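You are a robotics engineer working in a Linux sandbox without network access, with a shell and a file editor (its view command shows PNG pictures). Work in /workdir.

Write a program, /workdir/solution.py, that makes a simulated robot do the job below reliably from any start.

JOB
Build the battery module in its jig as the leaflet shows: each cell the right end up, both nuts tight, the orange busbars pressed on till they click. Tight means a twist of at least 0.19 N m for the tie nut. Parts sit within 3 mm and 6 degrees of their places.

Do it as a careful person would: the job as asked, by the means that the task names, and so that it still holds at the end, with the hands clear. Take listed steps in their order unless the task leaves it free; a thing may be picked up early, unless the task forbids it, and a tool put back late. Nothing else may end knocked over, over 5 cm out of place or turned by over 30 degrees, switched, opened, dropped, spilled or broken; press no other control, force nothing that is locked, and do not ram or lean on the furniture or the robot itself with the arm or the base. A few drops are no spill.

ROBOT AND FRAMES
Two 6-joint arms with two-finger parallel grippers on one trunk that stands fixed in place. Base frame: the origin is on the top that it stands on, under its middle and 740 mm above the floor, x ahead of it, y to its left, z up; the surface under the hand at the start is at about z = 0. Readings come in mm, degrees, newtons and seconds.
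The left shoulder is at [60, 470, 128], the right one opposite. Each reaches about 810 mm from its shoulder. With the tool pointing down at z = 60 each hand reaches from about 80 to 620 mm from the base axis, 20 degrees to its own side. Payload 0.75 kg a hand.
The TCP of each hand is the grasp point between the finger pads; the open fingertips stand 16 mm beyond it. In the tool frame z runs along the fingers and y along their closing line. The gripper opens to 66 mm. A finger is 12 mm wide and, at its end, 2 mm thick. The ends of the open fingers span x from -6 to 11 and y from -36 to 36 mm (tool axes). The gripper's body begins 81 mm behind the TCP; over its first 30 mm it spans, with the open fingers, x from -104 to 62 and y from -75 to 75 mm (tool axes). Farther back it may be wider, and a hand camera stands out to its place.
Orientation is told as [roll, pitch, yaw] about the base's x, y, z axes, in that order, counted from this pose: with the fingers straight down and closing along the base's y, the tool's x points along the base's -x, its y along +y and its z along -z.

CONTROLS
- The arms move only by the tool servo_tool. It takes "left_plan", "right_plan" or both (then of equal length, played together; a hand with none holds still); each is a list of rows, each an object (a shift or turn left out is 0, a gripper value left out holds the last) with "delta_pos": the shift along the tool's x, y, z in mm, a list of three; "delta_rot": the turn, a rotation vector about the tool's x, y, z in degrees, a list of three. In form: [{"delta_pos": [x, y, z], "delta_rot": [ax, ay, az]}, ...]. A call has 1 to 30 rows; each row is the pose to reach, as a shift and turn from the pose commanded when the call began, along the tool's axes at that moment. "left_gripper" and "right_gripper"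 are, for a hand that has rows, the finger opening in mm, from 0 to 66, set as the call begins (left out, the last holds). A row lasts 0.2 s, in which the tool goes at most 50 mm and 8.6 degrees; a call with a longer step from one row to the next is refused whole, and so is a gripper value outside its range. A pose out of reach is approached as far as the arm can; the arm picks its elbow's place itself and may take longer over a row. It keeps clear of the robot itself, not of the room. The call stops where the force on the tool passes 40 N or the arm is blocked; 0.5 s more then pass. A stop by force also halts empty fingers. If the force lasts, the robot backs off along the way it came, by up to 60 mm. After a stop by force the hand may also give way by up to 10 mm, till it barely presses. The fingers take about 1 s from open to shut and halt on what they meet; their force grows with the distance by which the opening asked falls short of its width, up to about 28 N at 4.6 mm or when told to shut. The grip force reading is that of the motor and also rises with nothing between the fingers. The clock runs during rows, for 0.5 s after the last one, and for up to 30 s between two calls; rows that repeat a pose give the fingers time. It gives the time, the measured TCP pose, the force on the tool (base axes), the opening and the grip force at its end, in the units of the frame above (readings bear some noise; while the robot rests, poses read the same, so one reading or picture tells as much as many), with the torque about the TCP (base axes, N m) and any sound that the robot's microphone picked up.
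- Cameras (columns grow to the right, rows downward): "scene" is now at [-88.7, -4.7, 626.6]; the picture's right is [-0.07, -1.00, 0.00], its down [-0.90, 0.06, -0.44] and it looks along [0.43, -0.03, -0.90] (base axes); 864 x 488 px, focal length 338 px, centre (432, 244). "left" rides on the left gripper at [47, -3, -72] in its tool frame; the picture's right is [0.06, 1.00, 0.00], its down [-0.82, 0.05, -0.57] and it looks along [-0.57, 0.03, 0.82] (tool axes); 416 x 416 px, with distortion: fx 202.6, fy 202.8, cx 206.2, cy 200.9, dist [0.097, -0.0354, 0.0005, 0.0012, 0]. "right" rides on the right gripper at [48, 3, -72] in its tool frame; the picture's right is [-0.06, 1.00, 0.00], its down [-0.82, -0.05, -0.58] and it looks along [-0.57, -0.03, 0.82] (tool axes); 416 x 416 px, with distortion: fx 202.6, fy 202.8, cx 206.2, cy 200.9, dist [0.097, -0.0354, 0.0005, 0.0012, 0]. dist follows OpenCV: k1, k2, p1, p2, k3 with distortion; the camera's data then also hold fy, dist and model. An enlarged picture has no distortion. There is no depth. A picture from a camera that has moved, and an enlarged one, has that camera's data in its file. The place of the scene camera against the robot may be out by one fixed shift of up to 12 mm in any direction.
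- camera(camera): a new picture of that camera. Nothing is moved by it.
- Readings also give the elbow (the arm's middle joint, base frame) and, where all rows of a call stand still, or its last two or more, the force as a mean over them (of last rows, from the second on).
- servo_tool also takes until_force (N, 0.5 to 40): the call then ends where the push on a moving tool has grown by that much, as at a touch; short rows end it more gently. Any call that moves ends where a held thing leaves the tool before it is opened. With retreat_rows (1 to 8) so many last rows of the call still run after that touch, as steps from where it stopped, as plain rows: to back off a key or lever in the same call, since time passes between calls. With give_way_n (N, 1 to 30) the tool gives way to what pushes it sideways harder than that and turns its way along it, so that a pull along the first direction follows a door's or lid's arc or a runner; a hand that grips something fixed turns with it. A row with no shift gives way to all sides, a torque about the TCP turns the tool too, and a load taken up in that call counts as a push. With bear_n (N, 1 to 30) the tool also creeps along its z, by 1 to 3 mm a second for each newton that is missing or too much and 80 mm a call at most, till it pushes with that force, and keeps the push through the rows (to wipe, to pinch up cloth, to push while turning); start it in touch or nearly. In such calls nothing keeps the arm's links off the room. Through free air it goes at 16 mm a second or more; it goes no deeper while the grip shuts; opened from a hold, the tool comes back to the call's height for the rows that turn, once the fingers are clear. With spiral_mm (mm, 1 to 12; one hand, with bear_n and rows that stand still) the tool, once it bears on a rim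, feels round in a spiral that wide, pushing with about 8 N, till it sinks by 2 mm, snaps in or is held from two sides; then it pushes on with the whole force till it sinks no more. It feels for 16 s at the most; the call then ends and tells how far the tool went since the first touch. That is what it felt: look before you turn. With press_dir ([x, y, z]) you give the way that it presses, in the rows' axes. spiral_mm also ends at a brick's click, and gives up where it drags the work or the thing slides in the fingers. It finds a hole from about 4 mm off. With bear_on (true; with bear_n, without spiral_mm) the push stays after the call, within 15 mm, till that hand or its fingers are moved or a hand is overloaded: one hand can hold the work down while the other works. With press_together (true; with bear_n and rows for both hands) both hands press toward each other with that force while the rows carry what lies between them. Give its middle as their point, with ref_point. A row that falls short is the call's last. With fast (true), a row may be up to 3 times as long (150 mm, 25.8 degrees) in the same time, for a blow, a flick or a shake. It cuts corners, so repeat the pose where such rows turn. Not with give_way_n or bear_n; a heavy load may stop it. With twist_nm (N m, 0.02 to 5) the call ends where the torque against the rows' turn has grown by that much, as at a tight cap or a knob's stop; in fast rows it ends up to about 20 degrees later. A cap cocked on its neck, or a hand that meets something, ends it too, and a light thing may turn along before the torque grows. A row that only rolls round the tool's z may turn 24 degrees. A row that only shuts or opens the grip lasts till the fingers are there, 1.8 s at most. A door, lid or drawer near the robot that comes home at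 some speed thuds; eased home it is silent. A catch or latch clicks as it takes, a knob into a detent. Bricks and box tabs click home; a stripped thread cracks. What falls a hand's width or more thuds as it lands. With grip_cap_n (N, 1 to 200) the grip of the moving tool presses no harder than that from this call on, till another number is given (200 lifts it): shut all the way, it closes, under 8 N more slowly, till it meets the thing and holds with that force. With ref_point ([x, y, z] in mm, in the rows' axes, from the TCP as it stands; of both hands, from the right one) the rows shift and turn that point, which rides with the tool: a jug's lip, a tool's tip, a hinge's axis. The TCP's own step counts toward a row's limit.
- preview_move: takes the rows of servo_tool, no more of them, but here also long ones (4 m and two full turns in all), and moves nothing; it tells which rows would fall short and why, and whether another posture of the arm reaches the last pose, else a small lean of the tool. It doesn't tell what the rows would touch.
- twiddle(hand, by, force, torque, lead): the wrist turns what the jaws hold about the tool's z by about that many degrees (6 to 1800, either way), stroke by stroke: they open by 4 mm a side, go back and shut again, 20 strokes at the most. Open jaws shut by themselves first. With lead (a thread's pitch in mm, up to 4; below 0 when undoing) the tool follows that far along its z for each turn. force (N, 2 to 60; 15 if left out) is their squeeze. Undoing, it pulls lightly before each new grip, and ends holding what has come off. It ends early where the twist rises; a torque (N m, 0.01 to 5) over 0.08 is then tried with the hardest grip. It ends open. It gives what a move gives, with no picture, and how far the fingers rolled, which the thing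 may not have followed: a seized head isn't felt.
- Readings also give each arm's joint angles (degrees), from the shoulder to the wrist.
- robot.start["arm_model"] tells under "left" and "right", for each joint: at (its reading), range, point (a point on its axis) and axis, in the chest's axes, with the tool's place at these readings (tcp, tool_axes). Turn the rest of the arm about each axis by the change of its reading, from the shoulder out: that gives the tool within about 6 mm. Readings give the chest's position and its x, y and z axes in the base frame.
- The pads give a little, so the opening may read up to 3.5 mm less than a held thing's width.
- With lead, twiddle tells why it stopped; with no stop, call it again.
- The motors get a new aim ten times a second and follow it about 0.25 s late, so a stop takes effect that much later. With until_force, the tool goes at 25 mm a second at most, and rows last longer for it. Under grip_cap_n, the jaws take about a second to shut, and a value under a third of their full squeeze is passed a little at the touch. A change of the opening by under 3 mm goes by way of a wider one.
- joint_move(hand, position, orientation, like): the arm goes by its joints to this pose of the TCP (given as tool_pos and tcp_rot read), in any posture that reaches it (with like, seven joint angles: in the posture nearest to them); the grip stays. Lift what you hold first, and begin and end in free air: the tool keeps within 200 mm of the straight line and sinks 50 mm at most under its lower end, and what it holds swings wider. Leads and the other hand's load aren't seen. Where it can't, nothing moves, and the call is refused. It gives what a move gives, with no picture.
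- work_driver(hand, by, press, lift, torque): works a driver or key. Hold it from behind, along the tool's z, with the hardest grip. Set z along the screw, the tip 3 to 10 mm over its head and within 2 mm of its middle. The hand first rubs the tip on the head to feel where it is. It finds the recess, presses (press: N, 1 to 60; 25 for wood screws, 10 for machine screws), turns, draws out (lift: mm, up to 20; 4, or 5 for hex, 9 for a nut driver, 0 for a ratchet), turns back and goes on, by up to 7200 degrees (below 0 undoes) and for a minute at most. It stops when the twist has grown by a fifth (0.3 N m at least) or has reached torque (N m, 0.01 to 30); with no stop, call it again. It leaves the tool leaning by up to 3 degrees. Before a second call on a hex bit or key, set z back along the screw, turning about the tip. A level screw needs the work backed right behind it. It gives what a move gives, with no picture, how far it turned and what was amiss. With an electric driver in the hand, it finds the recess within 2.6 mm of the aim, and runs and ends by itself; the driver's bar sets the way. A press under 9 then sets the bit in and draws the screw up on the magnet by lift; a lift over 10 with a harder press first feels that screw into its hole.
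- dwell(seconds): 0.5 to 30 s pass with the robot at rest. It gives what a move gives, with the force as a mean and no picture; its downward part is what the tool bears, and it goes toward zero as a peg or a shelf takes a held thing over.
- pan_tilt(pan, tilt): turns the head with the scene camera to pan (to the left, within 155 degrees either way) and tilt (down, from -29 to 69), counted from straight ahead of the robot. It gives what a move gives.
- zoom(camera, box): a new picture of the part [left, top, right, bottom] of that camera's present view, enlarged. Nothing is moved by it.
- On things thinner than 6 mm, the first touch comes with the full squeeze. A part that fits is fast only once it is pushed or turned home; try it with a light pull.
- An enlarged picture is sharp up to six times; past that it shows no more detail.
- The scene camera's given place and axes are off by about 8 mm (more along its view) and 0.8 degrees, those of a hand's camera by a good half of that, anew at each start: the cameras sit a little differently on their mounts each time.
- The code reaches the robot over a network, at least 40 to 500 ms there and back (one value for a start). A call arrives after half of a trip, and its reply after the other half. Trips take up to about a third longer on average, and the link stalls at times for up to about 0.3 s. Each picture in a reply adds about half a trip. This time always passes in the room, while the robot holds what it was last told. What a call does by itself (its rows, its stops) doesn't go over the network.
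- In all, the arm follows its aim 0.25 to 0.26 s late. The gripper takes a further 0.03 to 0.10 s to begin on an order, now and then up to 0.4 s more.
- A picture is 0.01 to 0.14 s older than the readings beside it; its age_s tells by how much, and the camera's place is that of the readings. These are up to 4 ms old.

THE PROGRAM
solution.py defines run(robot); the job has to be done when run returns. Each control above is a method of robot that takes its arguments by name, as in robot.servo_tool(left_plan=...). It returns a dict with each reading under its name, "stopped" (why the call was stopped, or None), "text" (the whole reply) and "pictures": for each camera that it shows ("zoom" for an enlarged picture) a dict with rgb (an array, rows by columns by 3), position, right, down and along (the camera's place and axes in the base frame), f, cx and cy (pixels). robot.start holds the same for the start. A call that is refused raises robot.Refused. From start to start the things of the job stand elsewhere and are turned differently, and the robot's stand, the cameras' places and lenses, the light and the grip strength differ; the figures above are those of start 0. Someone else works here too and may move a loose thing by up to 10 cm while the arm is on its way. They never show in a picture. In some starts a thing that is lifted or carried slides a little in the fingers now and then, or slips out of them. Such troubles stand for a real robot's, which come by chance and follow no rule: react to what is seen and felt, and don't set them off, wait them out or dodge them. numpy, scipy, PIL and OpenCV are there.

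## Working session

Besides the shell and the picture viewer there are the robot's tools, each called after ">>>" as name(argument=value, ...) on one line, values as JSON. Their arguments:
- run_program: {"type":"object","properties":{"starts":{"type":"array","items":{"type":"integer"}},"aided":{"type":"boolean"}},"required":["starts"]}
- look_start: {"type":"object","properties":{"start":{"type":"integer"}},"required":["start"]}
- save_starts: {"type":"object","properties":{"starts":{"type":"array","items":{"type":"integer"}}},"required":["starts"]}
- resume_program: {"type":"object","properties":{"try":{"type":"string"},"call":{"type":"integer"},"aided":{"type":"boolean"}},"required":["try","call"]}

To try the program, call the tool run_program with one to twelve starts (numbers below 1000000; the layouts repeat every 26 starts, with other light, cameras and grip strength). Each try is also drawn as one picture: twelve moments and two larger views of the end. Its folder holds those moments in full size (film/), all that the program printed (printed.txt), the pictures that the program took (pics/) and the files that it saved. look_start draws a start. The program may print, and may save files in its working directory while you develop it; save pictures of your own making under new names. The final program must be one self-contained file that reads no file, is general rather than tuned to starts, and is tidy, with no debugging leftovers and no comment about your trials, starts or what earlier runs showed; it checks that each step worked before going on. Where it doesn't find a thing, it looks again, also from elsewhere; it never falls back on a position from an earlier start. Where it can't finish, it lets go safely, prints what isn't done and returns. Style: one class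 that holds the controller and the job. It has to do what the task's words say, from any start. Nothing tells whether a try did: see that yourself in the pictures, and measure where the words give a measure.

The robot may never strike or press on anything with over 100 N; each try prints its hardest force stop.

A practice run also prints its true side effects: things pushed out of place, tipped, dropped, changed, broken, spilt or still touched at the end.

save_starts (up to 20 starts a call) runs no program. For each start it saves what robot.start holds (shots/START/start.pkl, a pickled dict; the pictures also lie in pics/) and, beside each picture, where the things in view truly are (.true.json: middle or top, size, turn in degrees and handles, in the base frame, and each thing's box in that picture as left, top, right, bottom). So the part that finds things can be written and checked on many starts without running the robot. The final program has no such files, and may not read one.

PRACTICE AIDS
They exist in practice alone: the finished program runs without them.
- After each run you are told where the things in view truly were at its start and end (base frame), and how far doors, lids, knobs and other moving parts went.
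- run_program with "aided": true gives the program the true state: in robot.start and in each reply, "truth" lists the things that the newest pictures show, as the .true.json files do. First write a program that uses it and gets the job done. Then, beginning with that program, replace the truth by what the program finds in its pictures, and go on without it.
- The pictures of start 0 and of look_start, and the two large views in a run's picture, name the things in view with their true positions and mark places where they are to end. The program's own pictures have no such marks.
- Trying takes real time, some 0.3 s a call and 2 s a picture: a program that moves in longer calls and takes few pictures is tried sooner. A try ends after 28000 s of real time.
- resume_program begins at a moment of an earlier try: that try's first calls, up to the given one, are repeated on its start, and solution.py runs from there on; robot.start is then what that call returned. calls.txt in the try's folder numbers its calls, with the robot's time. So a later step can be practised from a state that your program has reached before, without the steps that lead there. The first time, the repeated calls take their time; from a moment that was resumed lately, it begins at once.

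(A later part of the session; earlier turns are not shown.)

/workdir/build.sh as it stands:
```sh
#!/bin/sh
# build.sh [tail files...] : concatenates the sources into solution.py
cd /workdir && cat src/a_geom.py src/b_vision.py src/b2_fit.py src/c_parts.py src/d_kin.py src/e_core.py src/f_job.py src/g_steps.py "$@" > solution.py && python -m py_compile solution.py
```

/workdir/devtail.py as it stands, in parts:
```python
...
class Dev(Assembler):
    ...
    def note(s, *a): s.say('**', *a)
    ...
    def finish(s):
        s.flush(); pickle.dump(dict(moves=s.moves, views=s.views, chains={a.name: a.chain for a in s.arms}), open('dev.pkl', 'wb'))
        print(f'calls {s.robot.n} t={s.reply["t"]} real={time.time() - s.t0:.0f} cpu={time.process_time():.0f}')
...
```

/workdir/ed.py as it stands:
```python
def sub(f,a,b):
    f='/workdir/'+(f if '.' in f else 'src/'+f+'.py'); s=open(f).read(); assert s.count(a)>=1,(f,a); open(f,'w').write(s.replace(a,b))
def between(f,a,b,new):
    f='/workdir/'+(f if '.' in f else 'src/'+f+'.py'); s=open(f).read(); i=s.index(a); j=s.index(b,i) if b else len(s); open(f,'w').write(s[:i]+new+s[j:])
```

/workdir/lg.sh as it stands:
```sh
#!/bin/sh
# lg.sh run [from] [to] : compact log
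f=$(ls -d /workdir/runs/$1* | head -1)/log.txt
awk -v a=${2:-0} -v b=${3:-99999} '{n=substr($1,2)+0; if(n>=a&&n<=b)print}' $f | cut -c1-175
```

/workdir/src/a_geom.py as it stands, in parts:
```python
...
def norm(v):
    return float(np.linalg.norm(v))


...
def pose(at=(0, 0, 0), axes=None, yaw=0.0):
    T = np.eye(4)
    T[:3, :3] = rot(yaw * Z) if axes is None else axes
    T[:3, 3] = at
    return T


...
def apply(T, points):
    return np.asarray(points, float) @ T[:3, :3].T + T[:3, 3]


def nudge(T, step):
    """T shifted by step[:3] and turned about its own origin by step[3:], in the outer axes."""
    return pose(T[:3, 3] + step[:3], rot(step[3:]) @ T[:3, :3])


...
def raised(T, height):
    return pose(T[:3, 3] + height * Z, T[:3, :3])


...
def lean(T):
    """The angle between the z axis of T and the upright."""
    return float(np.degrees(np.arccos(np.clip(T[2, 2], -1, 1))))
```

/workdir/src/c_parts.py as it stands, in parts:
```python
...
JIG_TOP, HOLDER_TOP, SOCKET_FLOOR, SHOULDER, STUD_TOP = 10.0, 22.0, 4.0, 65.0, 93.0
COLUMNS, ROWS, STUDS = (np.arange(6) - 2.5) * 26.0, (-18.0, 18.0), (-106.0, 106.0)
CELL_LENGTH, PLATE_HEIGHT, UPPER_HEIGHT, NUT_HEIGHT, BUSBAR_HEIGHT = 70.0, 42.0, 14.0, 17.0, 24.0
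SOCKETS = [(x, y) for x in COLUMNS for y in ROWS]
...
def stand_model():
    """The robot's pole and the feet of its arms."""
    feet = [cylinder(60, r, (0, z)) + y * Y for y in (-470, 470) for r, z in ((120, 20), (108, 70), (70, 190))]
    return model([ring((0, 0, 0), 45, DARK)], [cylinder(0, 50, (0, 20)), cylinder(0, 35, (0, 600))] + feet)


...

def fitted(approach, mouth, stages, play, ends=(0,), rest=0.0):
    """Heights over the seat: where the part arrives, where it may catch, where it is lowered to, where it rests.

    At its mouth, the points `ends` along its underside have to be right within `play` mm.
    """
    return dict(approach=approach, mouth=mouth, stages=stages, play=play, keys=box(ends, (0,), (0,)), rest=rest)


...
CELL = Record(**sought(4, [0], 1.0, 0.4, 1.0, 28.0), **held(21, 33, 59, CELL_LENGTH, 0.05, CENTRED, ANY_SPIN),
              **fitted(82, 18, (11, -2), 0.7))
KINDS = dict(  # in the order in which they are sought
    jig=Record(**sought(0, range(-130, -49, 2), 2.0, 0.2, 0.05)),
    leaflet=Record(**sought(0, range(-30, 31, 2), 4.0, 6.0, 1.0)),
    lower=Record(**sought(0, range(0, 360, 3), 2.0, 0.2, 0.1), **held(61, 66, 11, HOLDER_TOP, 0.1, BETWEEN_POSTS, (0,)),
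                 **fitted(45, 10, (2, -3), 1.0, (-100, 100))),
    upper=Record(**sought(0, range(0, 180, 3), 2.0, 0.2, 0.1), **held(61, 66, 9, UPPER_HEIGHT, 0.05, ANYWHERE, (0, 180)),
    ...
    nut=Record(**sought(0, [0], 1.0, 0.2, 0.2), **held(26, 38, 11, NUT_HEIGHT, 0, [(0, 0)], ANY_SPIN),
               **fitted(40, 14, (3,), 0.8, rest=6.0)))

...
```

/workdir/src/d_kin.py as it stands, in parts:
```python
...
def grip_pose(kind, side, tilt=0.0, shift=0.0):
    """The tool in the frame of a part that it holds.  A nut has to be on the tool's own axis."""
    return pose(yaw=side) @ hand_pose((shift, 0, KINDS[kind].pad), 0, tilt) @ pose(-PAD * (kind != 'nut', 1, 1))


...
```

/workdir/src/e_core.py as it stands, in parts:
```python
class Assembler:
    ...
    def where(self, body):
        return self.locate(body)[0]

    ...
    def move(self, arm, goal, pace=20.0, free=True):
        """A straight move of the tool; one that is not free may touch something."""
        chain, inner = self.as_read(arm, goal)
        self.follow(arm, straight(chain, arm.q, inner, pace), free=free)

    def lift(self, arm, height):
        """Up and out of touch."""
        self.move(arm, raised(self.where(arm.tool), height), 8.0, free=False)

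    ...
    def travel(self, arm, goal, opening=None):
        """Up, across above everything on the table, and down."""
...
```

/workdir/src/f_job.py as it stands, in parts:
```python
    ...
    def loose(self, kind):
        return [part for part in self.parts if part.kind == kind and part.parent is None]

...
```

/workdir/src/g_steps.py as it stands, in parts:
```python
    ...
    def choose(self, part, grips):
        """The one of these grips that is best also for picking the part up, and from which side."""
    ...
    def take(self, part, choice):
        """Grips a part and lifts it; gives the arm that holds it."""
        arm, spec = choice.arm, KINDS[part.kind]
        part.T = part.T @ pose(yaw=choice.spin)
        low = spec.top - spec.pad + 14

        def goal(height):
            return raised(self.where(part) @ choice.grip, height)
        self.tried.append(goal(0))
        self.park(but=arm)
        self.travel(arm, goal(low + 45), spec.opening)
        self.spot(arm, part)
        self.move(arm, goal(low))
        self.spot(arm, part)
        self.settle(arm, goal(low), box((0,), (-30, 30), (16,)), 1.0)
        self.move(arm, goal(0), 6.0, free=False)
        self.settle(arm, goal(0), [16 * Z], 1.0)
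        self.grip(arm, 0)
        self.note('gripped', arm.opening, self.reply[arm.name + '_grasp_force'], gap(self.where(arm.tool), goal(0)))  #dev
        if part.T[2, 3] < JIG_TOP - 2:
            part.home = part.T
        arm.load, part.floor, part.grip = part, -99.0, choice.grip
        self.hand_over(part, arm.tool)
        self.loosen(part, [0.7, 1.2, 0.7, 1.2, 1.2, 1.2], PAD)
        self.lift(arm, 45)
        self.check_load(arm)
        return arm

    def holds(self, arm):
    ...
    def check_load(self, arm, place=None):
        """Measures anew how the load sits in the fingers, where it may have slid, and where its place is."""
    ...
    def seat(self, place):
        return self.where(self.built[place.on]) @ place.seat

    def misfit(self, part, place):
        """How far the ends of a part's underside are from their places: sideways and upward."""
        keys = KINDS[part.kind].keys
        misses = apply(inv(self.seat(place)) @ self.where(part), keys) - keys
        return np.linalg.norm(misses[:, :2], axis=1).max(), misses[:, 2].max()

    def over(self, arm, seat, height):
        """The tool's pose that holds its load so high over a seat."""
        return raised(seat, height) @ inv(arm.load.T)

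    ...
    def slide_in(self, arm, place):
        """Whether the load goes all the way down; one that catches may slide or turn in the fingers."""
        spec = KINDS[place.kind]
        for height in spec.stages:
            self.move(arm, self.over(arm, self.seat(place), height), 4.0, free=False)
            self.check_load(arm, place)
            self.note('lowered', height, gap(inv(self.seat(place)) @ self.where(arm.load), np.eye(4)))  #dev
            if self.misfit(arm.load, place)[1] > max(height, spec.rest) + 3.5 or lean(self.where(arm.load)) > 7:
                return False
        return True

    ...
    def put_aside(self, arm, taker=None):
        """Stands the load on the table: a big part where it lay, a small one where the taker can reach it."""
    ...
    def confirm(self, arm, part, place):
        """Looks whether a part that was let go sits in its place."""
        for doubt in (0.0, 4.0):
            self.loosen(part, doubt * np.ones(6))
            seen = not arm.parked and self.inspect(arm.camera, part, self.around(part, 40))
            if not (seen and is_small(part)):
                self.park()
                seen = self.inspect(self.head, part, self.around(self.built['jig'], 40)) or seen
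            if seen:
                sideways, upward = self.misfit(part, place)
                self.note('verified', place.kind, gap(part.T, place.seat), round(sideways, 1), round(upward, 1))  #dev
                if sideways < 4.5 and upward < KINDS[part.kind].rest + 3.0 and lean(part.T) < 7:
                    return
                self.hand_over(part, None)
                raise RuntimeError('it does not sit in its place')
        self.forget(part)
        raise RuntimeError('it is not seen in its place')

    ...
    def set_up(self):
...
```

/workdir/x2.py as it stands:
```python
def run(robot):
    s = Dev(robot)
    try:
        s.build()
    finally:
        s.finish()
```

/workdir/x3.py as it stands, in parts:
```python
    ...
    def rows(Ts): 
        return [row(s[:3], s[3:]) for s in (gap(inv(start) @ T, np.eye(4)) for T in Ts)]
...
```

View /workdir/pics/m.png

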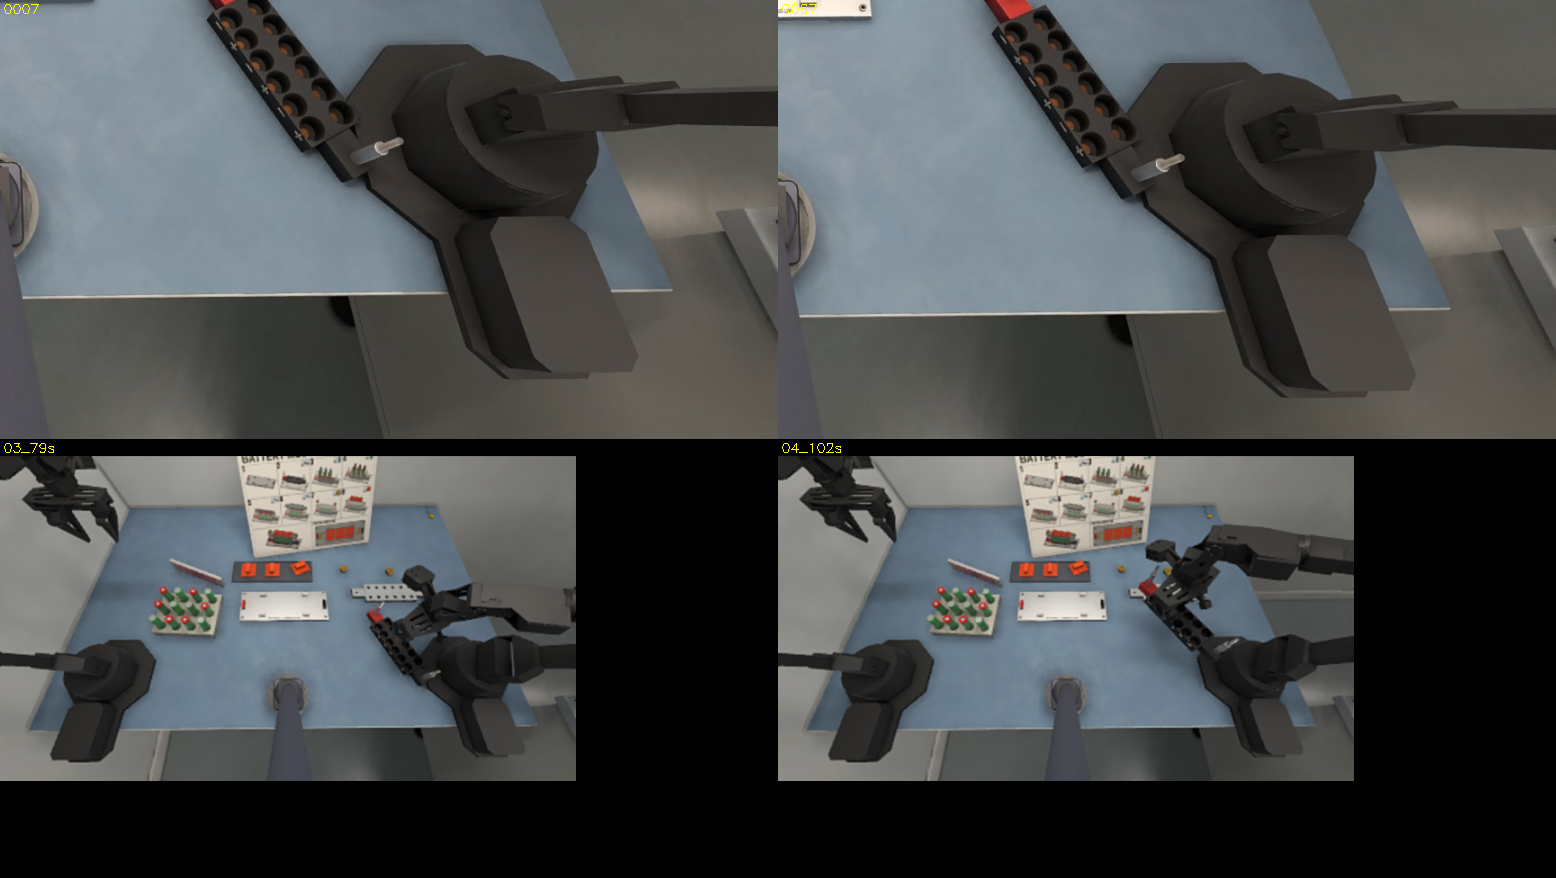

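```bash
cd /workdir && python - <<'E'
from ed import *
sub('src/g_steps.py','''        self.lift(arm, 45)
        self.check_load(arm)
        return arm
''','''        self.move(arm, raised(self.where(arm.tool), 45) + pose(self.off_the_foot(part)) - np.eye(4), 8.0, free=False)
        self.check_load(arm)
        return arm

    def off_the_foot(self, part):
        """The shift that brings a part on the table clear of the arms' feet."""
        points = apply(self.where(part), part.shape.rows[:, :3])
        away = min((((point - arm.chain.points[0]) * (1, 1, 0)) for arm in self.arms for point in points), key=norm)
        return away / norm(away) * np.clip(FOOT + 20 - norm(away), 0, 25)
''')
sub('src/c_parts.py','''CELL_LENGTH, PLATE_HEIGHT''','''FOOT = 120.0  # the radius of an arm's foot
CELL_LENGTH, PLATE_HEIGHT''')
sub('src/c_parts.py','((120, 20), (108, 70)','((FOOT, 20), (108, 70)')
sub('src/g_steps.py','''            part.home = part.T
''','''            part.home = nudge(part.T, np.r_[self.off_the_foot(part), 0, 0, 0])
''')
sub('src/g_steps.py','''raised(self.where(arm.tool), 45) + pose(self.off_the_foot(part)) - np.eye(4)''','''pose(self.off_the_foot(part) + 45 * Z) @ self.where(arm.tool)''')
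sub('src/g_steps.py','''nudge(part.T, np.r_[self.off_the_foot(part), 0, 0, 0])''','''pose(self.off_the_foot(part)) @ part.T''')
sub('src/g_steps.py','''            if self.misfit(arm.load, place)[1] > max(height, spec.rest) + 3.5 or lean(self.where(arm.load)) > 7:
                return False
        return True''','''            sideways, upward = self.misfit(arm.load, place)
            if sideways > 3.5 or upward > max(height, spec.rest) + 5 or lean(self.where(arm.load)) > 6:
                return False
        return upward < max(height, spec.rest) + 3.5''')
sub('src/c_parts.py','fitted(82, 18, (11, -2), 0.7)','fitted(82, 18, (10, -3), 0.7, proud=6.0)')
sub('src/c_parts.py','fitted(40, 14, (3,), 0.8, rest=6.0)','fitted(40, 14, (12, 10, 8, 3), 0.5, rest=6.0)')
sub('src/c_parts.py','ends=(0,), rest=0.0):','ends=(0,), rest=0.0, proud=3.0):')
sub('src/c_parts.py','rest=rest)','rest=rest,\n                proud=proud)')
sub('src/c_parts.py','''have to be right within `play` mm.
''','''have to be right within `play` mm.
    A part that seems to stand more than `proud` mm too high in the end has caught on something.
''')
sub('src/g_steps.py','KINDS[part.kind].rest + 3.0 and','KINDS[part.kind].rest + KINDS[part.kind].proud and')
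E
cat > x4.py <<'E'
def run(robot):
    s = Dev(robot)
    try:
        s.set_up(); place = s.todo[0]; part = s.loose('lower')[0]; arm = s.arms[1]
        near = norm(s.off_the_foot(part)); s.note('off', s.off_the_foot(part))
        for tilt, shift in ([(12, -20), (12, 0)] if near > 15 else [(12, -20), (6, 18), (0, 30), (0, -20), (12, -35)]):
            s.note('GRIP', tilt, shift)
            ch = s.choose(part, [(0.0, arm, grip_pose('lower', side, tilt, shift)) for side in (0, 180)]); s.tried = []
            s.take(part, ch); s.note('turn', lean(part.grip @ part.T))
            s.travel(arm, s.over(arm, s.seat(place), 45)); s.check_load(arm); s.note('turn', lean(part.grip @ part.T))
            s.put_aside(arm)
    finally:
        s.finish()
E
./build.sh devtail.py x4.py
```

```text
(no output)
```

>>> run_program(starts=[1,8])

```text
start 1: the program ran to its end; ended at 132 s after 76 calls; force stops 0; side effects: none; picture: runs/037_start1/film.png
truly, at the start (base frame, mm): lower cell holder middle [86.0, -235.0, 47.0], turned -106.0 degrees; cooling plate middle [115.0, 138.0, 21.0], turned -82.0 degrees; upper cell holder middle [308.0, -268.0, 7.0], turned 109.0 degrees; module cell middle [397.0, 362.0, 39.0], turned -77.0 degrees; module cell middle [342.0, 395.0, 39.0], turned -30.0 degrees; module cell middle [362.0, 309.0, 39.0], turned 17.0 degrees; module cell middle [431.0, 415.0, 39.0], turned 64.0 degrees; module cell middle [461.0, 287.0, 39.0], turned 111.0 degrees; module cell middle [371.0, 266.0, 39.0], turned 158.0 degrees; module cell middle [416.0, 276.0, 39.0], turned -155.0 degrees; module cell middle [352.0, 352.0, 39.0], turned -108.0 degrees; module cell middle [406.0, 319.0, 39.0], turned -61.0 degrees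; module cell middle [441.0, 372.0, 39.0], turned -14.0 degrees; module cell middle [387.0, 405.0, 39.0], turned 33.0 degrees; module cell middle [451.0, 329.0, 39.0], turned 80.0 degrees; insulated busbar middle [408.0, 143.0, 17.0], turned -91.0 degrees
truly, at the end (base frame, mm): lower cell holder middle [89.0, -207.0, 47.0], turned -106.0 degrees; cooling plate middle [115.0, 138.0, 21.0], turned -82.0 degrees; upper cell holder middle [308.0, -268.0, 7.0], turned 109.0 degrees; module cell middle [397.0, 362.0, 39.0], turned -77.0 degrees; module cell middle [342.0, 395.0, 39.0], turned -30.0 degrees; module cell middle [362.0, 309.0, 39.0], turned 17.0 degrees; module cell middle [431.0, 415.0, 39.0], turned 64.0 degrees; module cell middle [461.0, 287.0, 39.0], turned 111.0 degrees; module cell middle [371.0, 266.0, 39.0], turned 158.0 degrees; module cell middle [416.0, 276.0, 39.0], turned -155.0 degrees; module cell middle [352.0, 352.0, 39.0], turned -108.0 degrees; module cell middle [406.0, 319.0, 39.0], turned -61.0 degrees; module cell middle [441.0, 372.0, 39.0], turned -14.0 degrees; module cell middle [387.0, 405.0, 39.0], turned 33.0 degrees; module cell middle [451.0, 329.0, 39.0], turned 80.0 degrees; insulated busbar middle [408.0, 143.0, 17.0], turned -91.0 degrees
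calls 76 t=132.4 real=112 cpu=19

start 8: the program ran to its end; ended at 139 s after 75 calls; force stops 0; side effects: none; picture: runs/037_start8/film.png
truly, at the start (base frame, mm): lower cell holder middle [138.0, -308.0, 47.0], turned -155.0 degrees; cooling plate middle [392.0, 297.0, 21.0], turned -114.0 degrees; upper cell holder middle [315.0, -328.0, 7.0], turned -90.0 degrees; module cell middle [243.0, 319.0, 39.0], turned -93.0 degrees; module cell middle [199.0, 366.0, 39.0], turned -46.0 degrees; module cell middle [194.0, 278.0, 39.0], turned 1.0 degrees; module cell middle [291.0, 361.0, 39.0], turned 48.0 degrees; module cell middle [284.0, 229.0, 39.0], turned 95.0 degrees; module cell middle [192.0, 234.0, 39.0], turned 142.0 degrees; module cell middle [238.0, 231.0, 39.0], turned -171.0 degrees; module cell middle [197.0, 322.0, 39.0], turned -124.0 degrees; module cell middle [240.0, 275.0, 39.0], turned -77.0 degrees; module cell middle [289.0, 317.0, 39.0], turned -30.0 degrees; module cell middle [245.0, 363.0, 39.0], turned 17.0 degrees; module cell middle [286.0, 273.0, 39.0], turned 64.0 degrees; insulated busbar middle [409.0, 129.0, 17.0], turned -90.0 degrees
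truly, at the end (base frame, mm): lower cell holder middle [130.0, -266.0, 47.0], turned -155.0 degrees; cooling plate middle [392.0, 297.0, 21.0], turned -114.0 degrees; upper cell holder middle [315.0, -328.0, 7.0], turned -90.0 degrees; module cell middle [243.0, 319.0, 39.0], turned -93.0 degrees; module cell middle [199.0, 366.0, 39.0], turned -46.0 degrees; module cell middle [194.0, 278.0, 39.0], turned 1.0 degrees; module cell middle [291.0, 361.0, 39.0], turned 48.0 degrees; module cell middle [284.0, 229.0, 39.0], turned 95.0 degrees; module cell middle [192.0, 234.0, 39.0], turned 142.0 degrees; module cell middle [238.0, 231.0, 39.0], turned -171.0 degrees; module cell middle [197.0, 322.0, 39.0], turned -124.0 degrees; module cell middle [240.0, 275.0, 39.0], turned -77.0 degrees; module cell middle [289.0, 317.0, 39.0], turned -30.0 degrees; module cell middle [245.0, 363.0, 39.0], turned 17.0 degrees; module cell middle [286.0, 273.0, 39.0], turned 64.0 degrees; insulated busbar middle [409.0, 129.0, 17.0], turned -90.0 degrees
calls 75 t=138.9 real=113 cpu=20
```

```bash
cd /workdir && for r in 037_start1 037_start8; do grep -A1 "gripped" runs/$r/log.txt | grep contact | cut -c1-140;  grep "\*\* \(off\|GRIP\|turn\|choice\|in hand\)" runs/$r/log.txt | cut -c1-120; done
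```

```text
[46] r move (contact) to [  93.1 -196.8   61.1] err=[-0.75 -3.09 -4.42 -0.8   0.08 -0.15] F=[0.6, 0.6, -8.6] g=60.8 
[66] r move (contact) to [  89.1 -211.8   63.9] err=[-0.43 -1.37 -2.62 -0.68  0.14 -0.23] F=[0.6, 0.6, -8.6] g=61.0 
[39] ** off [ 1.24 24.97 -0.  ]
[39] ** GRIP 12 -20
[39] ** choice lower right 0.2 0.0 0 [-20.37   0.    21.3   18.82  -0.   179.01]
[47] ** in hand [ 23.62  -0.08  16.    18.23   0.06 178.96] 60.8
[47] ** turn 0.3693129327166189
[50] ** in hand [ 23.63  -0.07  15.95  18.29   0.18 178.96] 60.8
[50] ** turn 0.3437462823607183
[56] ** GRIP 12 0
[56] ** choice lower right 10.3 0.0 0 [ -0.37   0.    21.3   18.82  -0.   179.01]
[67] ** in hand [  4.5   -0.02  21.05  18.33   0.14 178.71] 61.0
[67] ** turn 0.2912859495682308
[70] ** in hand [  4.59  -0.03  21.02  18.46   0.16 178.71] 61.0
[70] ** turn 0.2148856149307893
[47] r move (contact) to [ 149.7 -275.    63.7] err=[-0.69 -0.9  -2.82 -0.35  0.44 -0.03] F=[1.4, 1.3, -8.6] g=61.2 
[65] r move (contact) to [ 129.4 -267.6   64.1] err=[-1.15 -0.73 -2.23 -0.5   0.25  0.33] F=[1.0, 1.5, -8.8] g=61.0 
[38] ** off [-6.34 24.18 -0.  ]
[38] ** GRIP 12 -20
[38] ** choice lower right 1.5 0.0 0 [-20.37   0.    21.3   18.82  -0.   179.01]
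[48] ** in hand [ 24.69  -0.02  17.51  14.19  -0.31 179.4 ] 61.2
[48] ** turn 2.963951169665587
[51] ** in hand [ 24.79  -0.03  17.51  14.17  -0.53 179.36] 61.2
[51] ** turn 2.982738601509819
[57] ** GRIP 12 0
[57] ** choice lower right 1.7 0.0 0 [ -0.37   0.    21.3   18.82  -0.   179.01]
[66] ** in hand [  5.56   0.04  20.36  18.56   0.2  178.71] 61.0
[66] ** turn 0.17029803597737597
[69] ** in hand [  5.7    0.03  20.37  18.54  -0.02 178.67] 61.0
[69] ** turn 0.15988762491066275
```

```bash
cd /workdir && python - <<'E'
from ed import *
sub('src/g_steps.py','''        self.move(arm, pose(self.off_the_foot(part) + 45 * Z) @ self.where(arm.tool), 8.0, free=False)
''','''        for step in ([0.4 * away + 3 * Z] if away.any() else []) + [away + 45 * Z]:
            self.move(arm, pose(step) @ start, 8.0, free=False)
''')
sub('src/g_steps.py','''        if part.T[2, 3] < JIG_TOP - 2:
            part.home = pose(self.off_the_foot(part)) @ part.T
''','''        start, away = self.where(arm.tool), self.off_the_foot(part)
        if part.T[2, 3] < JIG_TOP - 2:
            part.home = pose(away) @ part.T
''')
E
./build.sh devtail.py x2.py
```

```text
(no output)
```

>>> run_program(starts=[6,8,9,3])

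```text
start 6: the program ran to its end; ended at 1240 s after 784 calls; force stops 0; side effects: none; picture: runs/038_start6/film.png
truly, at the start (base frame, mm): lower cell holder middle [89.0, -309.0, 47.0], turned 150.0 degrees; cooling plate middle [146.0, 197.0, 21.0], turned 67.0 degrees; upper cell holder middle [352.0, -341.0, 7.0], turned -97.0 degrees; module cell middle [331.0, 261.0, 39.0], turned -75.0 degrees; module cell middle [275.0, 292.0, 39.0], turned -28.0 degrees; module cell middle [297.0, 207.0, 39.0], turned 19.0 degrees; module cell middle [364.0, 315.0, 39.0], turned 66.0 degrees; module cell middle [397.0, 188.0, 39.0], turned 113.0 degrees; module cell middle [308.0, 164.0, 39.0], turned 160.0 degrees; module cell middle [353.0, 176.0, 39.0], turned -153.0 degrees; module cell middle [286.0, 250.0, 39.0], turned -106.0 degrees; module cell middle [342.0, 219.0, 39.0], turned -59.0 degrees; module cell middle [375.0, 273.0, 39.0], turned -12.0 degrees; module cell middle [319.0, 304.0, 39.0], turned 35.0 degrees; module cell middle [386.0, 230.0, 39.0], turned 82.0 degrees; insulated busbar middle [410.0, 40.0, 17.0], turned -96.0 degrees
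truly, at the end (base frame, mm): lower cell holder middle [272.0, -40.0, 57.0], turned -90.0 degrees; cooling plate middle [272.0, -42.0, 53.0], turned -90.0 degrees; upper cell holder middle [272.0, -41.0, 82.0], turned -90.0 degrees; module cell middle [290.0, -28.0, 49.0], turned -125.0 degrees; module cell middle [254.0, 24.0, 49.0], turned 79.0 degrees; module cell middle [290.0, -106.0, 49.0], turned 30.0 degrees; module cell middle [290.0, -2.0, 49.0], turned -4.0 degrees; module cell middle [290.0, -80.0, 49.0], turned 62.0 degrees; module cell middle [254.0, -80.0, 49.0], turned 126.0 degrees; module cell middle [254.0, -106.0, 49.0], turned 157.0 degrees; module cell middle [254.0, -54.0, 49.0], turned -76.0 degrees; module cell middle [254.0, -28.0, 49.0], turned -109.0 degrees; module cell middle [290.0, 24.0, 49.0], turned -62.0 degrees; module cell middle [254.0, -2.0, 49.0], turned -116.0 degrees; module cell middle [290.0, -54.0, 49.0], turned 33.0 degrees; insulated busbar middle [272.0, 11.0, 97.0], turned -90.0 degrees
Trouble with the upper holder: it is not where it was seen.
The module is built.
calls 784 t=1240.0 real=1276 cpu=72

start 8: the program ran to its end; ended at 1624 s after 1008 calls; force stops 0; side effects: none; picture: runs/038_start8/film.png
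truly, at the start (base frame, mm): lower cell holder middle [138.0, -308.0, 47.0], turned -155.0 degrees; cooling plate middle [392.0, 297.0, 21.0], turned -114.0 degrees; upper cell holder middle [315.0, -328.0, 7.0], turned -90.0 degrees; module cell middle [243.0, 319.0, 39.0], turned -93.0 degrees; module cell middle [199.0, 366.0, 39.0], turned -46.0 degrees; module cell middle [194.0, 278.0, 39.0], turned 1.0 degrees; module cell middle [291.0, 361.0, 39.0], turned 48.0 degrees; module cell middle [284.0, 229.0, 39.0], turned 95.0 degrees; module cell middle [192.0, 234.0, 39.0], turned 142.0 degrees; module cell middle [238.0, 231.0, 39.0], turned -171.0 degrees; module cell middle [197.0, 322.0, 39.0], turned -124.0 degrees; module cell middle [240.0, 275.0, 39.0], turned -77.0 degrees; module cell middle [289.0, 317.0, 39.0], turned -30.0 degrees; module cell middle [245.0, 363.0, 39.0], turned 17.0 degrees; module cell middle [286.0, 273.0, 39.0], turned 64.0 degrees; insulated busbar middle [409.0, 129.0, 17.0], turned -90.0 degrees
truly, at the end (base frame, mm): lower cell holder middle [272.0, 10.0, 57.0], turned -90.0 degrees; cooling plate middle [272.0, 9.0, 53.0], turned -90.0 degrees; upper cell holder middle [272.0, 10.0, 82.0], turned -90.0 degrees; module cell middle [254.0, 75.0, 49.0], turned 15.0 degrees; module cell middle [290.0, 75.0, 49.0], turned 60.0 degrees; module cell middle [254.0, -3.0, 49.0], turned 113.0 degrees; module cell middle [254.0, 49.0, 49.0], turned 138.0 degrees; module cell middle [254.0, -29.0, 49.0], turned 105.0 degrees; module cell middle [290.0, -29.0, 49.0], turned -88.0 degrees; module cell middle [254.0, -55.0, 49.0], turned -80.0 degrees; module cell middle [290.0, -2.0, 49.0], turned -16.0 degrees; module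 cell middle [254.0, 23.0, 49.0], turned 32.0 degrees; module cell middle [290.0, 23.0, 49.0], turned 121.0 degrees; module cell middle [290.0, 49.0, 49.0], turned 167.0 degrees; module cell middle [290.0, -55.0, 49.0], turned 136.0 degrees; insulated busbar middle [272.0, -42.0, 97.0], turned -90.0 degrees
Trouble with the lower holder: it catches on its way in.
Trouble with the lower holder: it catches on its way in.
Trouble with the lower holder: it catches on its way in.
Trouble with a busbar: it is not where it was seen.
The module is built.
calls 1008 t=1624.2 real=1573 cpu=90

start 9: the program ran to its end; ended at 1253 s after 767 calls; force stops 0; side effects: none; picture: runs/038_start9/film.png
truly, at the start (base frame, mm): lower cell holder middle [36.0, -247.0, 47.0], turned -124.0 degrees; cooling plate middle [278.0, 429.0, 21.0], turned -133.0 degrees; upper cell holder middle [231.0, -347.0, 7.0], turned -75.0 degrees; module cell middle [126.0, 212.0, 39.0], turned -64.0 degrees; module cell middle [65.0, 231.0, 39.0], turned -17.0 degrees; module cell middle [104.0, 152.0, 39.0], turned 30.0 degrees; module cell middle [148.0, 272.0, 39.0], turned 77.0 degrees; module cell middle [206.0, 153.0, 39.0], turned 124.0 degrees; module cell middle [124.0, 112.0, 39.0], turned 171.0 degrees; module cell middle [165.0, 133.0, 39.0], turned -142.0 degrees; module cell middle [85.0, 191.0, 39.0], turned -95.0 degrees; module cell middle [146.0, 172.0, 39.0], turned -48.0 degrees; module cell middle [167.0, 232.0, 39.0], turned -1.0 degrees; module cell middle [106.0, 251.0, 39.0], turned 46.0 degrees; module cell middle [187.0, 193.0, 39.0], turned 93.0 degrees; insulated busbar middle [336.0, 70.0, 17.0], turned -78.0 degrees
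truly, at the end (base frame, mm): lower cell holder middle [222.0, -40.0, 57.0], turned -90.0 degrees; cooling plate middle [223.0, -40.0, 53.0], turned -90.0 degrees; upper cell holder middle [222.0, -40.0, 82.0], turned -90.0 degrees; module cell middle [204.0, -79.0, 49.0], turned 162.0 degrees; module cell middle [204.0, -105.0, 49.0], turned -151.0 degrees; module cell middle [204.0, -27.0, 49.0], turned 21.0 degrees; module cell middle [204.0, 25.0, 49.0], turned 130.0 degrees; module cell middle [204.0, -1.0, 49.0], turned -164.0 degrees; module cell middle [204.0, -53.0, 49.0], turned -175.0 degrees; insulated busbar middle [222.0, 12.0, 97.0], turned -90.0 degrees; insulated busbar middle [222.0, -40.0, 97.0], turned -90.0 degrees; insulated busbar middle [222.0, -92.0, 97.0], turned -90.0 degrees; tie nut middle [222.0, -146.0, 97.0], turned 122.0 degrees; tie nut middle [222.0, 66.0, 97.0], turned 8.0 degrees; graded cell tray middle [136.0, 192.0, 12.0], turned -64.0 degrees
The module is built.
calls 767 t=1252.9 real=1305 cpu=74

start 3: the program ran to its end; ended at 1238 s after 808 calls; force stops 0; side effects: none; picture: runs/038_start3/film.png
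truly, at the start (base frame, mm): lower cell holder middle [171.0, -234.0, 47.0], turned 95.0 degrees; cooling plate middle [308.0, 568.0, 21.0], turned 146.0 degrees; upper cell holder middle [311.0, -359.0, 7.0], turned -89.0 degrees; module cell middle [342.0, 345.0, 39.0], turned -61.0 degrees; module cell middle [280.0, 361.0, 39.0], turned -14.0 degrees; module cell middle [323.0, 284.0, 39.0], turned 33.0 degrees; module cell middle [360.0, 406.0, 39.0], turned 80.0 degrees; module cell middle [425.0, 291.0, 39.0], turned 127.0 degrees; module cell middle [344.0, 246.0, 39.0], turned 174.0 degrees; module cell middle [384.0, 268.0, 39.0], turned -139.0 degrees; module cell middle [301.0, 323.0, 39.0], turned -92.0 degrees; module cell middle [363.0, 307.0, 39.0], turned -45.0 degrees; module cell middle [382.0, 368.0, 39.0], turned 2.0 degrees; module cell middle [320.0, 384.0, 39.0], turned 49.0 degrees; module cell middle [403.0, 329.0, 39.0], turned 96.0 degrees; insulated busbar middle [399.0, 112.0, 17.0], turned -83.0 degrees
truly, at the end (base frame, mm): lower cell holder middle [272.0, 60.0, 57.0], turned -90.0 degrees; cooling plate middle [271.0, 59.0, 53.0], turned -90.0 degrees; upper cell holder middle [272.0, 59.0, 82.0], turned -90.0 degrees; module cell middle [290.0, 72.0, 49.0], turned 148.0 degrees; module cell middle [254.0, 124.0, 49.0], turned 76.0 degrees; module cell middle [253.0, -6.0, 49.0], turned 21.0 degrees; module cell middle [290.0, 98.0, 49.0], turned -90.0 degrees; module cell middle [254.0, 72.0, 49.0], turned 56.0 degrees; module cell middle [253.0, 21.0, 49.0], turned 124.0 degrees; module cell middle [289.0, -6.0, 49.0], turned 170.0 degrees; module cell middle [254.0, 47.0, 49.0], turned 57.0 degrees; module cell middle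 [290.0, 20.0, 49.0], turned -97.0 degrees; module cell middle [290.0, 125.0, 49.0], turned -68.0 degrees; module cell middle [254.0, 99.0, 49.0], turned 139.0 degrees; module cell middle [290.0, 46.0, 49.0], turned 28.0 degrees; insulated busbar middle [273.0, 111.0, 97.0], turned -90.0 degrees
The module is built.
calls 808 t=1237.6 real=1328 cpu=65
```

```bash
cd /workdir && cat > st.py <<'E'
# st.py run : per step, number of descents and the verified pose
import sys,glob,re
for f in sorted(glob.glob(f'runs/{sys.argv[1]}*/log.txt')):
    out=[]; tries=0; kind=''; first=None; notes=''
    for l in open(f):
        if '** choice' in l: kind=l.split()[3]; first=None
        m=re.search(r'\*\* (lowered|pressed) (\S+)',l)
        if m:
            first=first or m.group(2); tries+=m.group(2)==first
        if 'MISHAP' in l: notes+='!'
        if 'verified' in l: v=l.split()[-2:]
        if 'CHECKPOINT' in l:
            out.append(f"{kind[:2]}{tries}{notes}" + (f"({v[0]},{v[1]})" if kind in('plate','lower','upper') or float(v[0])>2.5 or (float(v[1])>2.5 and kind!='nut') else '')); tries=0; notes=''
    print(f.split('/')[1],' '.join(out), kind+str(tries)+notes if notes else '')
E
python st.py 038; grep "\*\* \(choice\|lowered\|MISHAP\)\|contact" runs/038_start8/log.txt | cut -c1-150 | head -42
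```

```text
038_start3 lo1(0.4,0.6) mi1 mi1 mi1(3.9,2.5) mi1 mi1(3.2,-0.2) mi1 pl1 pl1 pl1 pl1 pl1(2.9,2.3) pl1 pl1(1.4,-1.6) up1(1.2,1.3) nu1 nu1 bu1 bu1 bu1 
038_start6 lo3(0.6,0.9) mi1 mi1 mi1 mi1 mi1 mi1 pl1 pl1 pl1 pl1 pl1 pl1 pl1(1.4,-0.7) up1!(2.2,1.3) nu1 nu1 bu1 bu1 bu1 
038_start8 lo21!!!(0.7,0.2) mi1 mi1 mi1 mi1 mi1 mi1 pl1 pl1 pl1 pl1 pl1 pl1 pl1(0.9,1.3) up1(0.9,0.8) nu1 nu1 bu1 bu1 bu1! 
038_start9 lo3(0.8,0.7) mi1 mi1 mi1 mi1(3.1,2.5) mi1(2.9,0.3) mi1 pl1 pl1 pl1(2.9,1.8) pl1 pl1 pl1 pl1(3.5,-0.6) up1(1.3,0.7) nu1 nu1 bu1 bu1 bu1 
[38] ** choice lower right 8.1 0.5 0 [-20.37   0.    21.3   18.82  -0.   179.01]
[45] r move (contact) to [ 156.8 -298.5   21.6] err=[ 0.81  0.09  0.29 -0.01  0.06 -0.46] F=[1.0, 0.4, 5.1] g=65.9 
[47] r move (contact) to [ 154.4 -289.6   23.4] err=[-0.04 -0.54 -0.96 -0.06 -0.06 -0.1 ] F=[-1.2, -7.1, -2.9] g=61.2 
[48] r move (contact) to [ 150.5 -275.6   63.3] err=[-0.41 -1.28 -2.97 -0.69  0.23 -0.02] F=[1.4, 0.8, -10.1] g=61.2 
[54] r move (contact) to [267.8  35.5  44.7] err=[-0.06 -1.28 -0.1  -0.06 -0.06 -0.02] F=[0.0, 2.0, 1.6] g=61.2 
[58] r move (contact) to [267.5  36.5  36.6] err=[-0.26 -0.41  3.88  0.03 -0.19  0.19] F=[-1.4, -1.5, 6.4] g=61.2 
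[59] ** lowered 2 [ 0.24 -0.16  5.41  0.26  1.37  0.14]
[60] r move (contact) to [267.4  36.1  40.4] err=[-0.16 -0.34 -4.4  -0.5   0.07  0.15] F=[0.4, 0.9, -7.8] g=61.2 
[61] r move (contact) to [267.5  36.3  43.9] err=[-0.31 -0.91 -0.72 -0.22 -0.15 -0.01] F=[-4.7, -11.2, -2.3] g=61.2 
[64] r move (contact) to [267.4  37.4  35.6] err=[-0.48 -0.01  2.91  0.06 -0.07  0.08] F=[1.2, 2.9, 10.5] g=61.2 
[65] ** lowered 2 [-0.51  0.24  4.57  0.22  2.41 -0.33]
[66] r move (contact) to [268.   37.4  40.6] err=[-0.05  0.05 -2.64 -0.4   0.08  0.15] F=[0.0, 0.6, -7.8] g=61.2 
[67] r move (contact) to [269.7  36.4  44.7] err=[ 1.89 -0.31  0.21  0.02 -0.16 -0.14] F=[-5.3, -12.4, -2.8] g=61.2 
[72] r move (contact) to [267.9  37.1  37. ] err=[ 0.12  0.3   4.42  0.28 -0.19  0.09] F=[-0.6, -1.7, 6.3] g=61.2 
[73] ** lowered 2 [-0.53  0.51  5.85  0.31  1.1  -0.01]
[74] r move (contact) to [268.5  36.9  41. ] err=[ 0.25 -0.15 -3.94 -0.3   0.08 -0.15] F=[1.2, 2.2, -7.0] g=61.2 
[75] r move (contact) to [269.2  37.7  42.9] err=[ 1.35 -1.26 -1.55 -0.2  -0.18 -0.08] F=[-5.6, -13.2, -2.6] g=61.2 
[79] r move (contact) to [268.3  38.9  36.2] err=[ 0.52 -0.36  3.78  0.09 -0.15  0.27] F=[-0.8, 0.5, 9.4] g=61.2 
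[80] ** lowered 2 [-0.05  0.42  4.78  0.14  2.38  0.05]
[81] r move (contact) to [268.3  38.3  41.6] err=[ 0.07 -0.56 -1.58 -0.21  0.09  0.04] F=[2.6, 6.2, -5.7] g=61.2 
[82] r move (contact) to [269.5  37.8  44. ] err=[ 0.63 -0.9  -0.35  0.18 -0.06  0.24] F=[-6.1, -14.2, -2.5] g=61.2 
[85] r move (contact) to [268.6  39.4  36.7] err=[-0.25  0.57  4.29  0.32  0.19  0.  ] F=[-1.7, 0.2, 5.8] g=61.2 
[86] ** lowered 2 [-1.03 -0.37  5.68 -0.13  1.99 -0.15]
[87] r move (contact) to [268.7  39.2  40. ] err=[ 0.08 -0.16 -3.66 -0.11  0.1   0.04] F=[-1.0, 1.7, -6.9] g=61.2 
[88] r move (contact) to [267.3  38.7  44.3] err=[ 0.46 -0.31 -0.06  0.29  0.14  0.08] F=[-4.8, -15.4, -2.1] g=61.2 
[90] r move (contact) to [267.8  39.1  35.8] err=[ 1.01  0.06  3.4   0.26 -0.14  0.11] F=[0.7, -1.0, 3.7] g=61.2 
[91] ** lowered 2 [-0.48  1.07  4.62  0.06  2.14  0.05]
[92] r move (contact) to [268.   38.6  40.1] err=[ 0.18 -0.46 -3.35 -0.1  -0.    0.03] F=[1.7, 2.6, -8.3] g=61.2 
[92] ** MISHAP the lower holder it catches on its way in
[96] r move (contact) to [ 154.5 -272.5   20.7] err=[ 1.35  0.46  3.97  0.22 -0.18 -0.24] F=[-1.4, -2.7, 20.6] g=61.2 
[98] r move (contact) to [ 155.1 -273.1   61.7] err=[ 0.58 -0.86 -1.85 -0.38  0.04 -0.12] F=[-0.6, 0.5, -6.9] g=65.6 
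[108] ** choice lower right 2.3 0.5 0 [ -0.37   0.    21.3   18.82  -0.   179.01]
[113] r move (contact) to [ 133.4 -281.8   21.6] err=[-0.24  0.6   0.23  0.04  0.08  0.16] F=[0.0, 0.2, 5.0] g=65.6 
[115] r move (contact) to [ 131.7 -276.8   22.8] err=[-0.3  -1.16 -1.64 -0.2   0.15 -0.  ] F=[1.0, -6.2, -2.2] g=60.9 
[116] r move (contact) to [ 129.8 -266.4   63.9] err=[-0.03  0.18 -2.46 -0.48  0.01  0.19] F=[0.9, 1.6, -9.6] g=60.9 
[121] r move (contact) to [268.1  15.7  42.1] err=[ 0.1  -0.7  -2.82 -0.29  0.09  0.22] F=[1.2, 2.8, 1.5] g=60.9 
[129] r move (contact) to [267.9  17.6  36.7] err=[-0.07  1.14  3.79  0.35 -0.04 -0.1 ] F=[-1.3, -2.3, 5.8] g=60.9 
[130] ** lowered 2 [-1.28  0.82  6.04  0.01  2.41 -0.05]
[131] r move (contact) to [269.3  17.5  39.9] err=[ 0.35 -0.06 -2.66  0.01 -0.09 -0.09] F=[-0.3, -0.1, -7.8] g=60.9 
[132] r move (contact) to [269.4  17.4  45.5] err=[ 1.32  0.26  0.69  0.24 -0.2  -0.11] F=[-5.0, -11.9, -3.0] g=60.9 
[136] r move (contact) to [268.6  17.4  36.7] err=[ 0.47  0.11  3.86  0.69 -0.13 -0.05] F=[0.6, 0.3, 5.5] g=60.9 
[137] ** lowered 2 [-0.57  0.63  6.04  0.25  2.25 -0.13]
```

```bash
cd /workdir && for r in runs/038* runs/033_start[679] runs/029_start[345]; do echo $r; awk '/choice lower/{f=1; print $1,$5,$9,$10,$11,$12,$13,$14} f&&/\*\* (lowered|verified)/{print} /CHECKPOINT 1 /{exit}' $r/log.txt | cut -c1-100 | tail -12; done; ./lg.sh 038_start8 119 131 | cut -c1-140
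```

```text
runs/038_start3
[39] right [ -0.37 0. 21.3 18.82 -0.
[60] ** lowered 2 [0.77 0.3  0.67 0.14 0.   0.19]
[62] ** lowered -3 [ 0.01  0.74  0.47  0.26  0.11 -0.02]
[68] ** verified lower [ 0.06  0.35  0.36 -0.05  0.14  0.  ] 0.4 0.6
runs/038_start6
[38] right [ 27.5 0. 21. 0. 0.
[60] ** lowered 2 [ 0.37 -0.09  4.43  0.08  1.79  0.27]
[68] ** lowered 2 [ 0.64 -0.36  4.95 -0.1   1.34  0.14]
[73] ** lowered 2 [0.03 0.19 2.07 0.13 0.14 0.04]
[75] ** lowered -3 [-0.19 -0.38  0.5   0.03  0.15 -0.07]
[80] ** verified lower [ 0.59 -0.15  0.87 -0.1   0.01 -0.04] 0.6 0.9
runs/038_start8
[204] ** lowered 2 [-0.74  0.67  4.82  0.19  2.8   0.2 ]
[209] ** lowered 2 [-0.89 -0.18  4.87 -0.09  2.4   0.3 ]
[214] ** lowered 2 [-0.35  0.81  5.23  0.15  2.93  0.01]
[220] ** lowered 2 [-0.58  0.01  6.12  0.08  2.1  -0.1 ]
[225] ** lowered 2 [-0.62  0.8   4.72  0.21  2.58  0.3 ]
[242] right [ 1.44 -0. 21.21 -0. -6.
[262] ** lowered 2 [-2.42 -0.11  5.27  0.72  2.32 -0.09]
[267] ** lowered 2 [-0.45 -0.35  3.78  0.07  1.62 -0.01]
[269] ** lowered -3 [-0.68  0.13  3.72  0.12  1.58  0.18]
[274] ** lowered 2 [-0.16 -0.27  2.37  0.05  0.36  0.  ]
[276] ** lowered -3 [-1.57  0.11  0.33  0.33  0.1   0.18]
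[282] ** verified lower [-0.68 -0.01  0.08  0.08 -0.08 -0.14] 0.7 0.2
runs/038_start9
[38] right [ -0.37 0. 21.3 18.82 -0.
[59] ** lowered 2 [-0.58  0.5   4.42  0.13  1.74  0.17]
[66] ** lowered 2 [-1.49  0.78  5.3   0.08  1.6   0.13]
[71] ** lowered 2 [-0.65  0.55  3.12  0.21  0.41  0.04]
[73] ** lowered -3 [-0.22  0.35 -0.04  0.27  0.23  0.03]
[79] ** verified lower [0.66 0.21 0.54 0.01 0.1  0.11] 0.8 0.7
runs/033_start6
[38] right [ 27.5 0. 21. 0. 0.
[58] ** lowered 2 [ 0.85 -0.11  4.69  0.    1.5   0.13]
[65] ** lowered 2 [-1.34  0.28  4.73 -0.3   1.82  0.14]
[70] ** lowered 2 [-0.68  0.17  2.66 -0.09 -0.09 -0.04]
[72] ** lowered -3 [-1.91  0.72  0.57  0.1   0.17  0.01]
[77] ** verified lower [ 0.3   0.38  0.73 -0.17  0.03 -0.02] 0.5 0.8
runs/033_start7
[38] right [ -0.37 0. 21.3 18.82 -0.
[55] ** lowered 2 [ 0.22  0.08  1.53 -0.02  0.08 -0.11]
[57] ** lowered -3 [-0.02  0.05 -0.22 -0.01  0.17 -0.11]
[63] ** verified lower [ 0.06 -0.17  0.02 -0.5   0.03 -0.09] 0.3 0.1
runs/033_start9
[38] right [ -0.37 0. 21.3 18.82 -0.
[57] ** lowered 2 [ 0.69  0.42  1.12 -0.02 -0.09 -0.06]
[59] ** lowered -3 [ 0.57  0.01 -0.06 -0.01  0.27  0.16]
[65] ** verified lower [0.32 0.02 0.32 0.1  0.15 0.31] 0.6 0.6
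runs/029_start3
[39] right [ -0.37 0. 21.3 18.82 -0.
[60] ** lowered 2 [0.76 0.04 1.62 0.35 0.   0.05]
[62] ** lowered -3 [-0.06  0.88  0.51  0.43  0.14  0.1 ]
[68] ** verified lower [-0.06  0.71  0.3  -0.13  0.08  0.05] 0.8 0.4
runs/029_start4
[38] right [ -0.37 0. 21.3 18.82 -0.
[61] ** lowered 2 [ 0.15 -0.24  4.18 -0.13  1.34 -0.09]
[67] ** lowered 2 [ 0.43 -0.48  2.85 -0.04  0.47  0.04]
[69] ** lowered -3 [0.04 0.13 0.15 0.07 0.14 0.02]
[74] ** verified lower [-0.1  -0.19  0.32 -0.23  0.03 -0.06] 0.3 0.4
runs/029_start5
[39] right [ -0.37 0. 21.3 18.82 -0.
[57] ** lowered 2 [-0.25 -1.09  6.08 -0.01 -1.48  0.02]
[66] ** lowered 2 [-0.5  -1.08  3.26  0.1   0.07 -0.12]
[68] ** lowered -3 [-0.92 -1.    2.38  0.23  0.2  -0.11]
[74] ** verified lower [-1.13  0.27  1.35 -0.13  0.55  0.21] 1.3 2.3
[119] r move to [268.8  15.4  76. ] err=[ 0.92 -0.89  0.38 -0.31  0.02  0.19] F=[0.7, 1.2, 2.2] g=60.9 
[120]    r sees lower14 ok n=303 share=0.74 surp=0.8 step=[-0.04 -0.12 -0.07  0.   -0.16  0.04]
[120]    r sees busbar30 ok n=22 share=1.00 surp=1.5 step=[ 0.81 -0.16  1.02  0.31 -0.12 -0.28]
[120] ** in hand [   5.01    0.02   20.63  -18.7     0.14 -178.91] 60.9
[121] r move (contact) to [268.1  15.7  42.1] err=[ 0.1  -0.7  -2.82 -0.29  0.09  0.22] F=[1.2, 2.8, 1.5] g=60.9 
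[122]    r sees lower14 ok n=303 share=0.68 surp=0.9 step=[ 0.02 -0.13  0.03 -0.07 -0.19 -0.05]
[122] ** in hand [   5.12    0.     20.58  -18.82    0.39 -178.87] 60.9
[123] r move to [268.1  16.   42. ] err=[ 0.12 -0.48 -2.84 -0.24 -0.07  0.15] F=[-0.2, 0.3, -6.1] g=60.9 
[124] r move to [268.6  16.9  43.4] err=[ 0.62  0.42 -1.44 -0.04 -0.05 -0.15] F=[2.9, 4.8, -5.9] g=60.9 
[125] r move to [267.5  16.   43.7] err=[-0.47 -0.48 -1.14 -0.27  0.22  0.2 ] F=[4.6, 7.8, -5.2] g=60.9 
[126] r move to [267.5  15.9  44. ] err=[-0.47 -0.57 -0.83 -0.26  0.22  0.2 ] F=[2.4, 3.8, -4.8] g=60.9 
[127] r move to [267.6  15.9  44.3] err=[-0.37 -0.57 -0.53 -0.15  0.13  0.18] F=[1.6, 3.5, -5.2] g=60.9 
[128] r move to [268.3  16.5  45. ] err=[ 0.33  0.03  0.17 -0.05  0.05 -0.23] F=[0.5, 0.6, -3.7] g=60.9 
[129] r move (contact) to [267.9  17.6  36.7] err=[-0.07  1.14  3.79  0.35 -0.04 -0.1 ] F=[-1.3, -2.3, 5.8] g=60.9 
[130]    r sees lower14 ok n=303 share=0.66 surp=2.2 step=[-0.01  0.19  0.07  1.55 -0.06 -0.02]
[130]    r sees jig12 ok n=51 share=0.63 surp=2.5 step=[-0.87  0.06 -0.18 -0.61 -0.09 -0.09]
[130] ** in hand [   4.89   -0.     20.57  -16.39    0.5  -179.1 ] 60.9
[130] ** lowered 2 [-1.28  0.82  6.04  0.01  2.41 -0.05]
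[131] r move (contact) to [269.3  17.5  39.9] err=[ 0.35 -0.06 -2.66  0.01 -0.09 -0.09] F=[-0.3, -0.1, -7.8] g=60.9 
```

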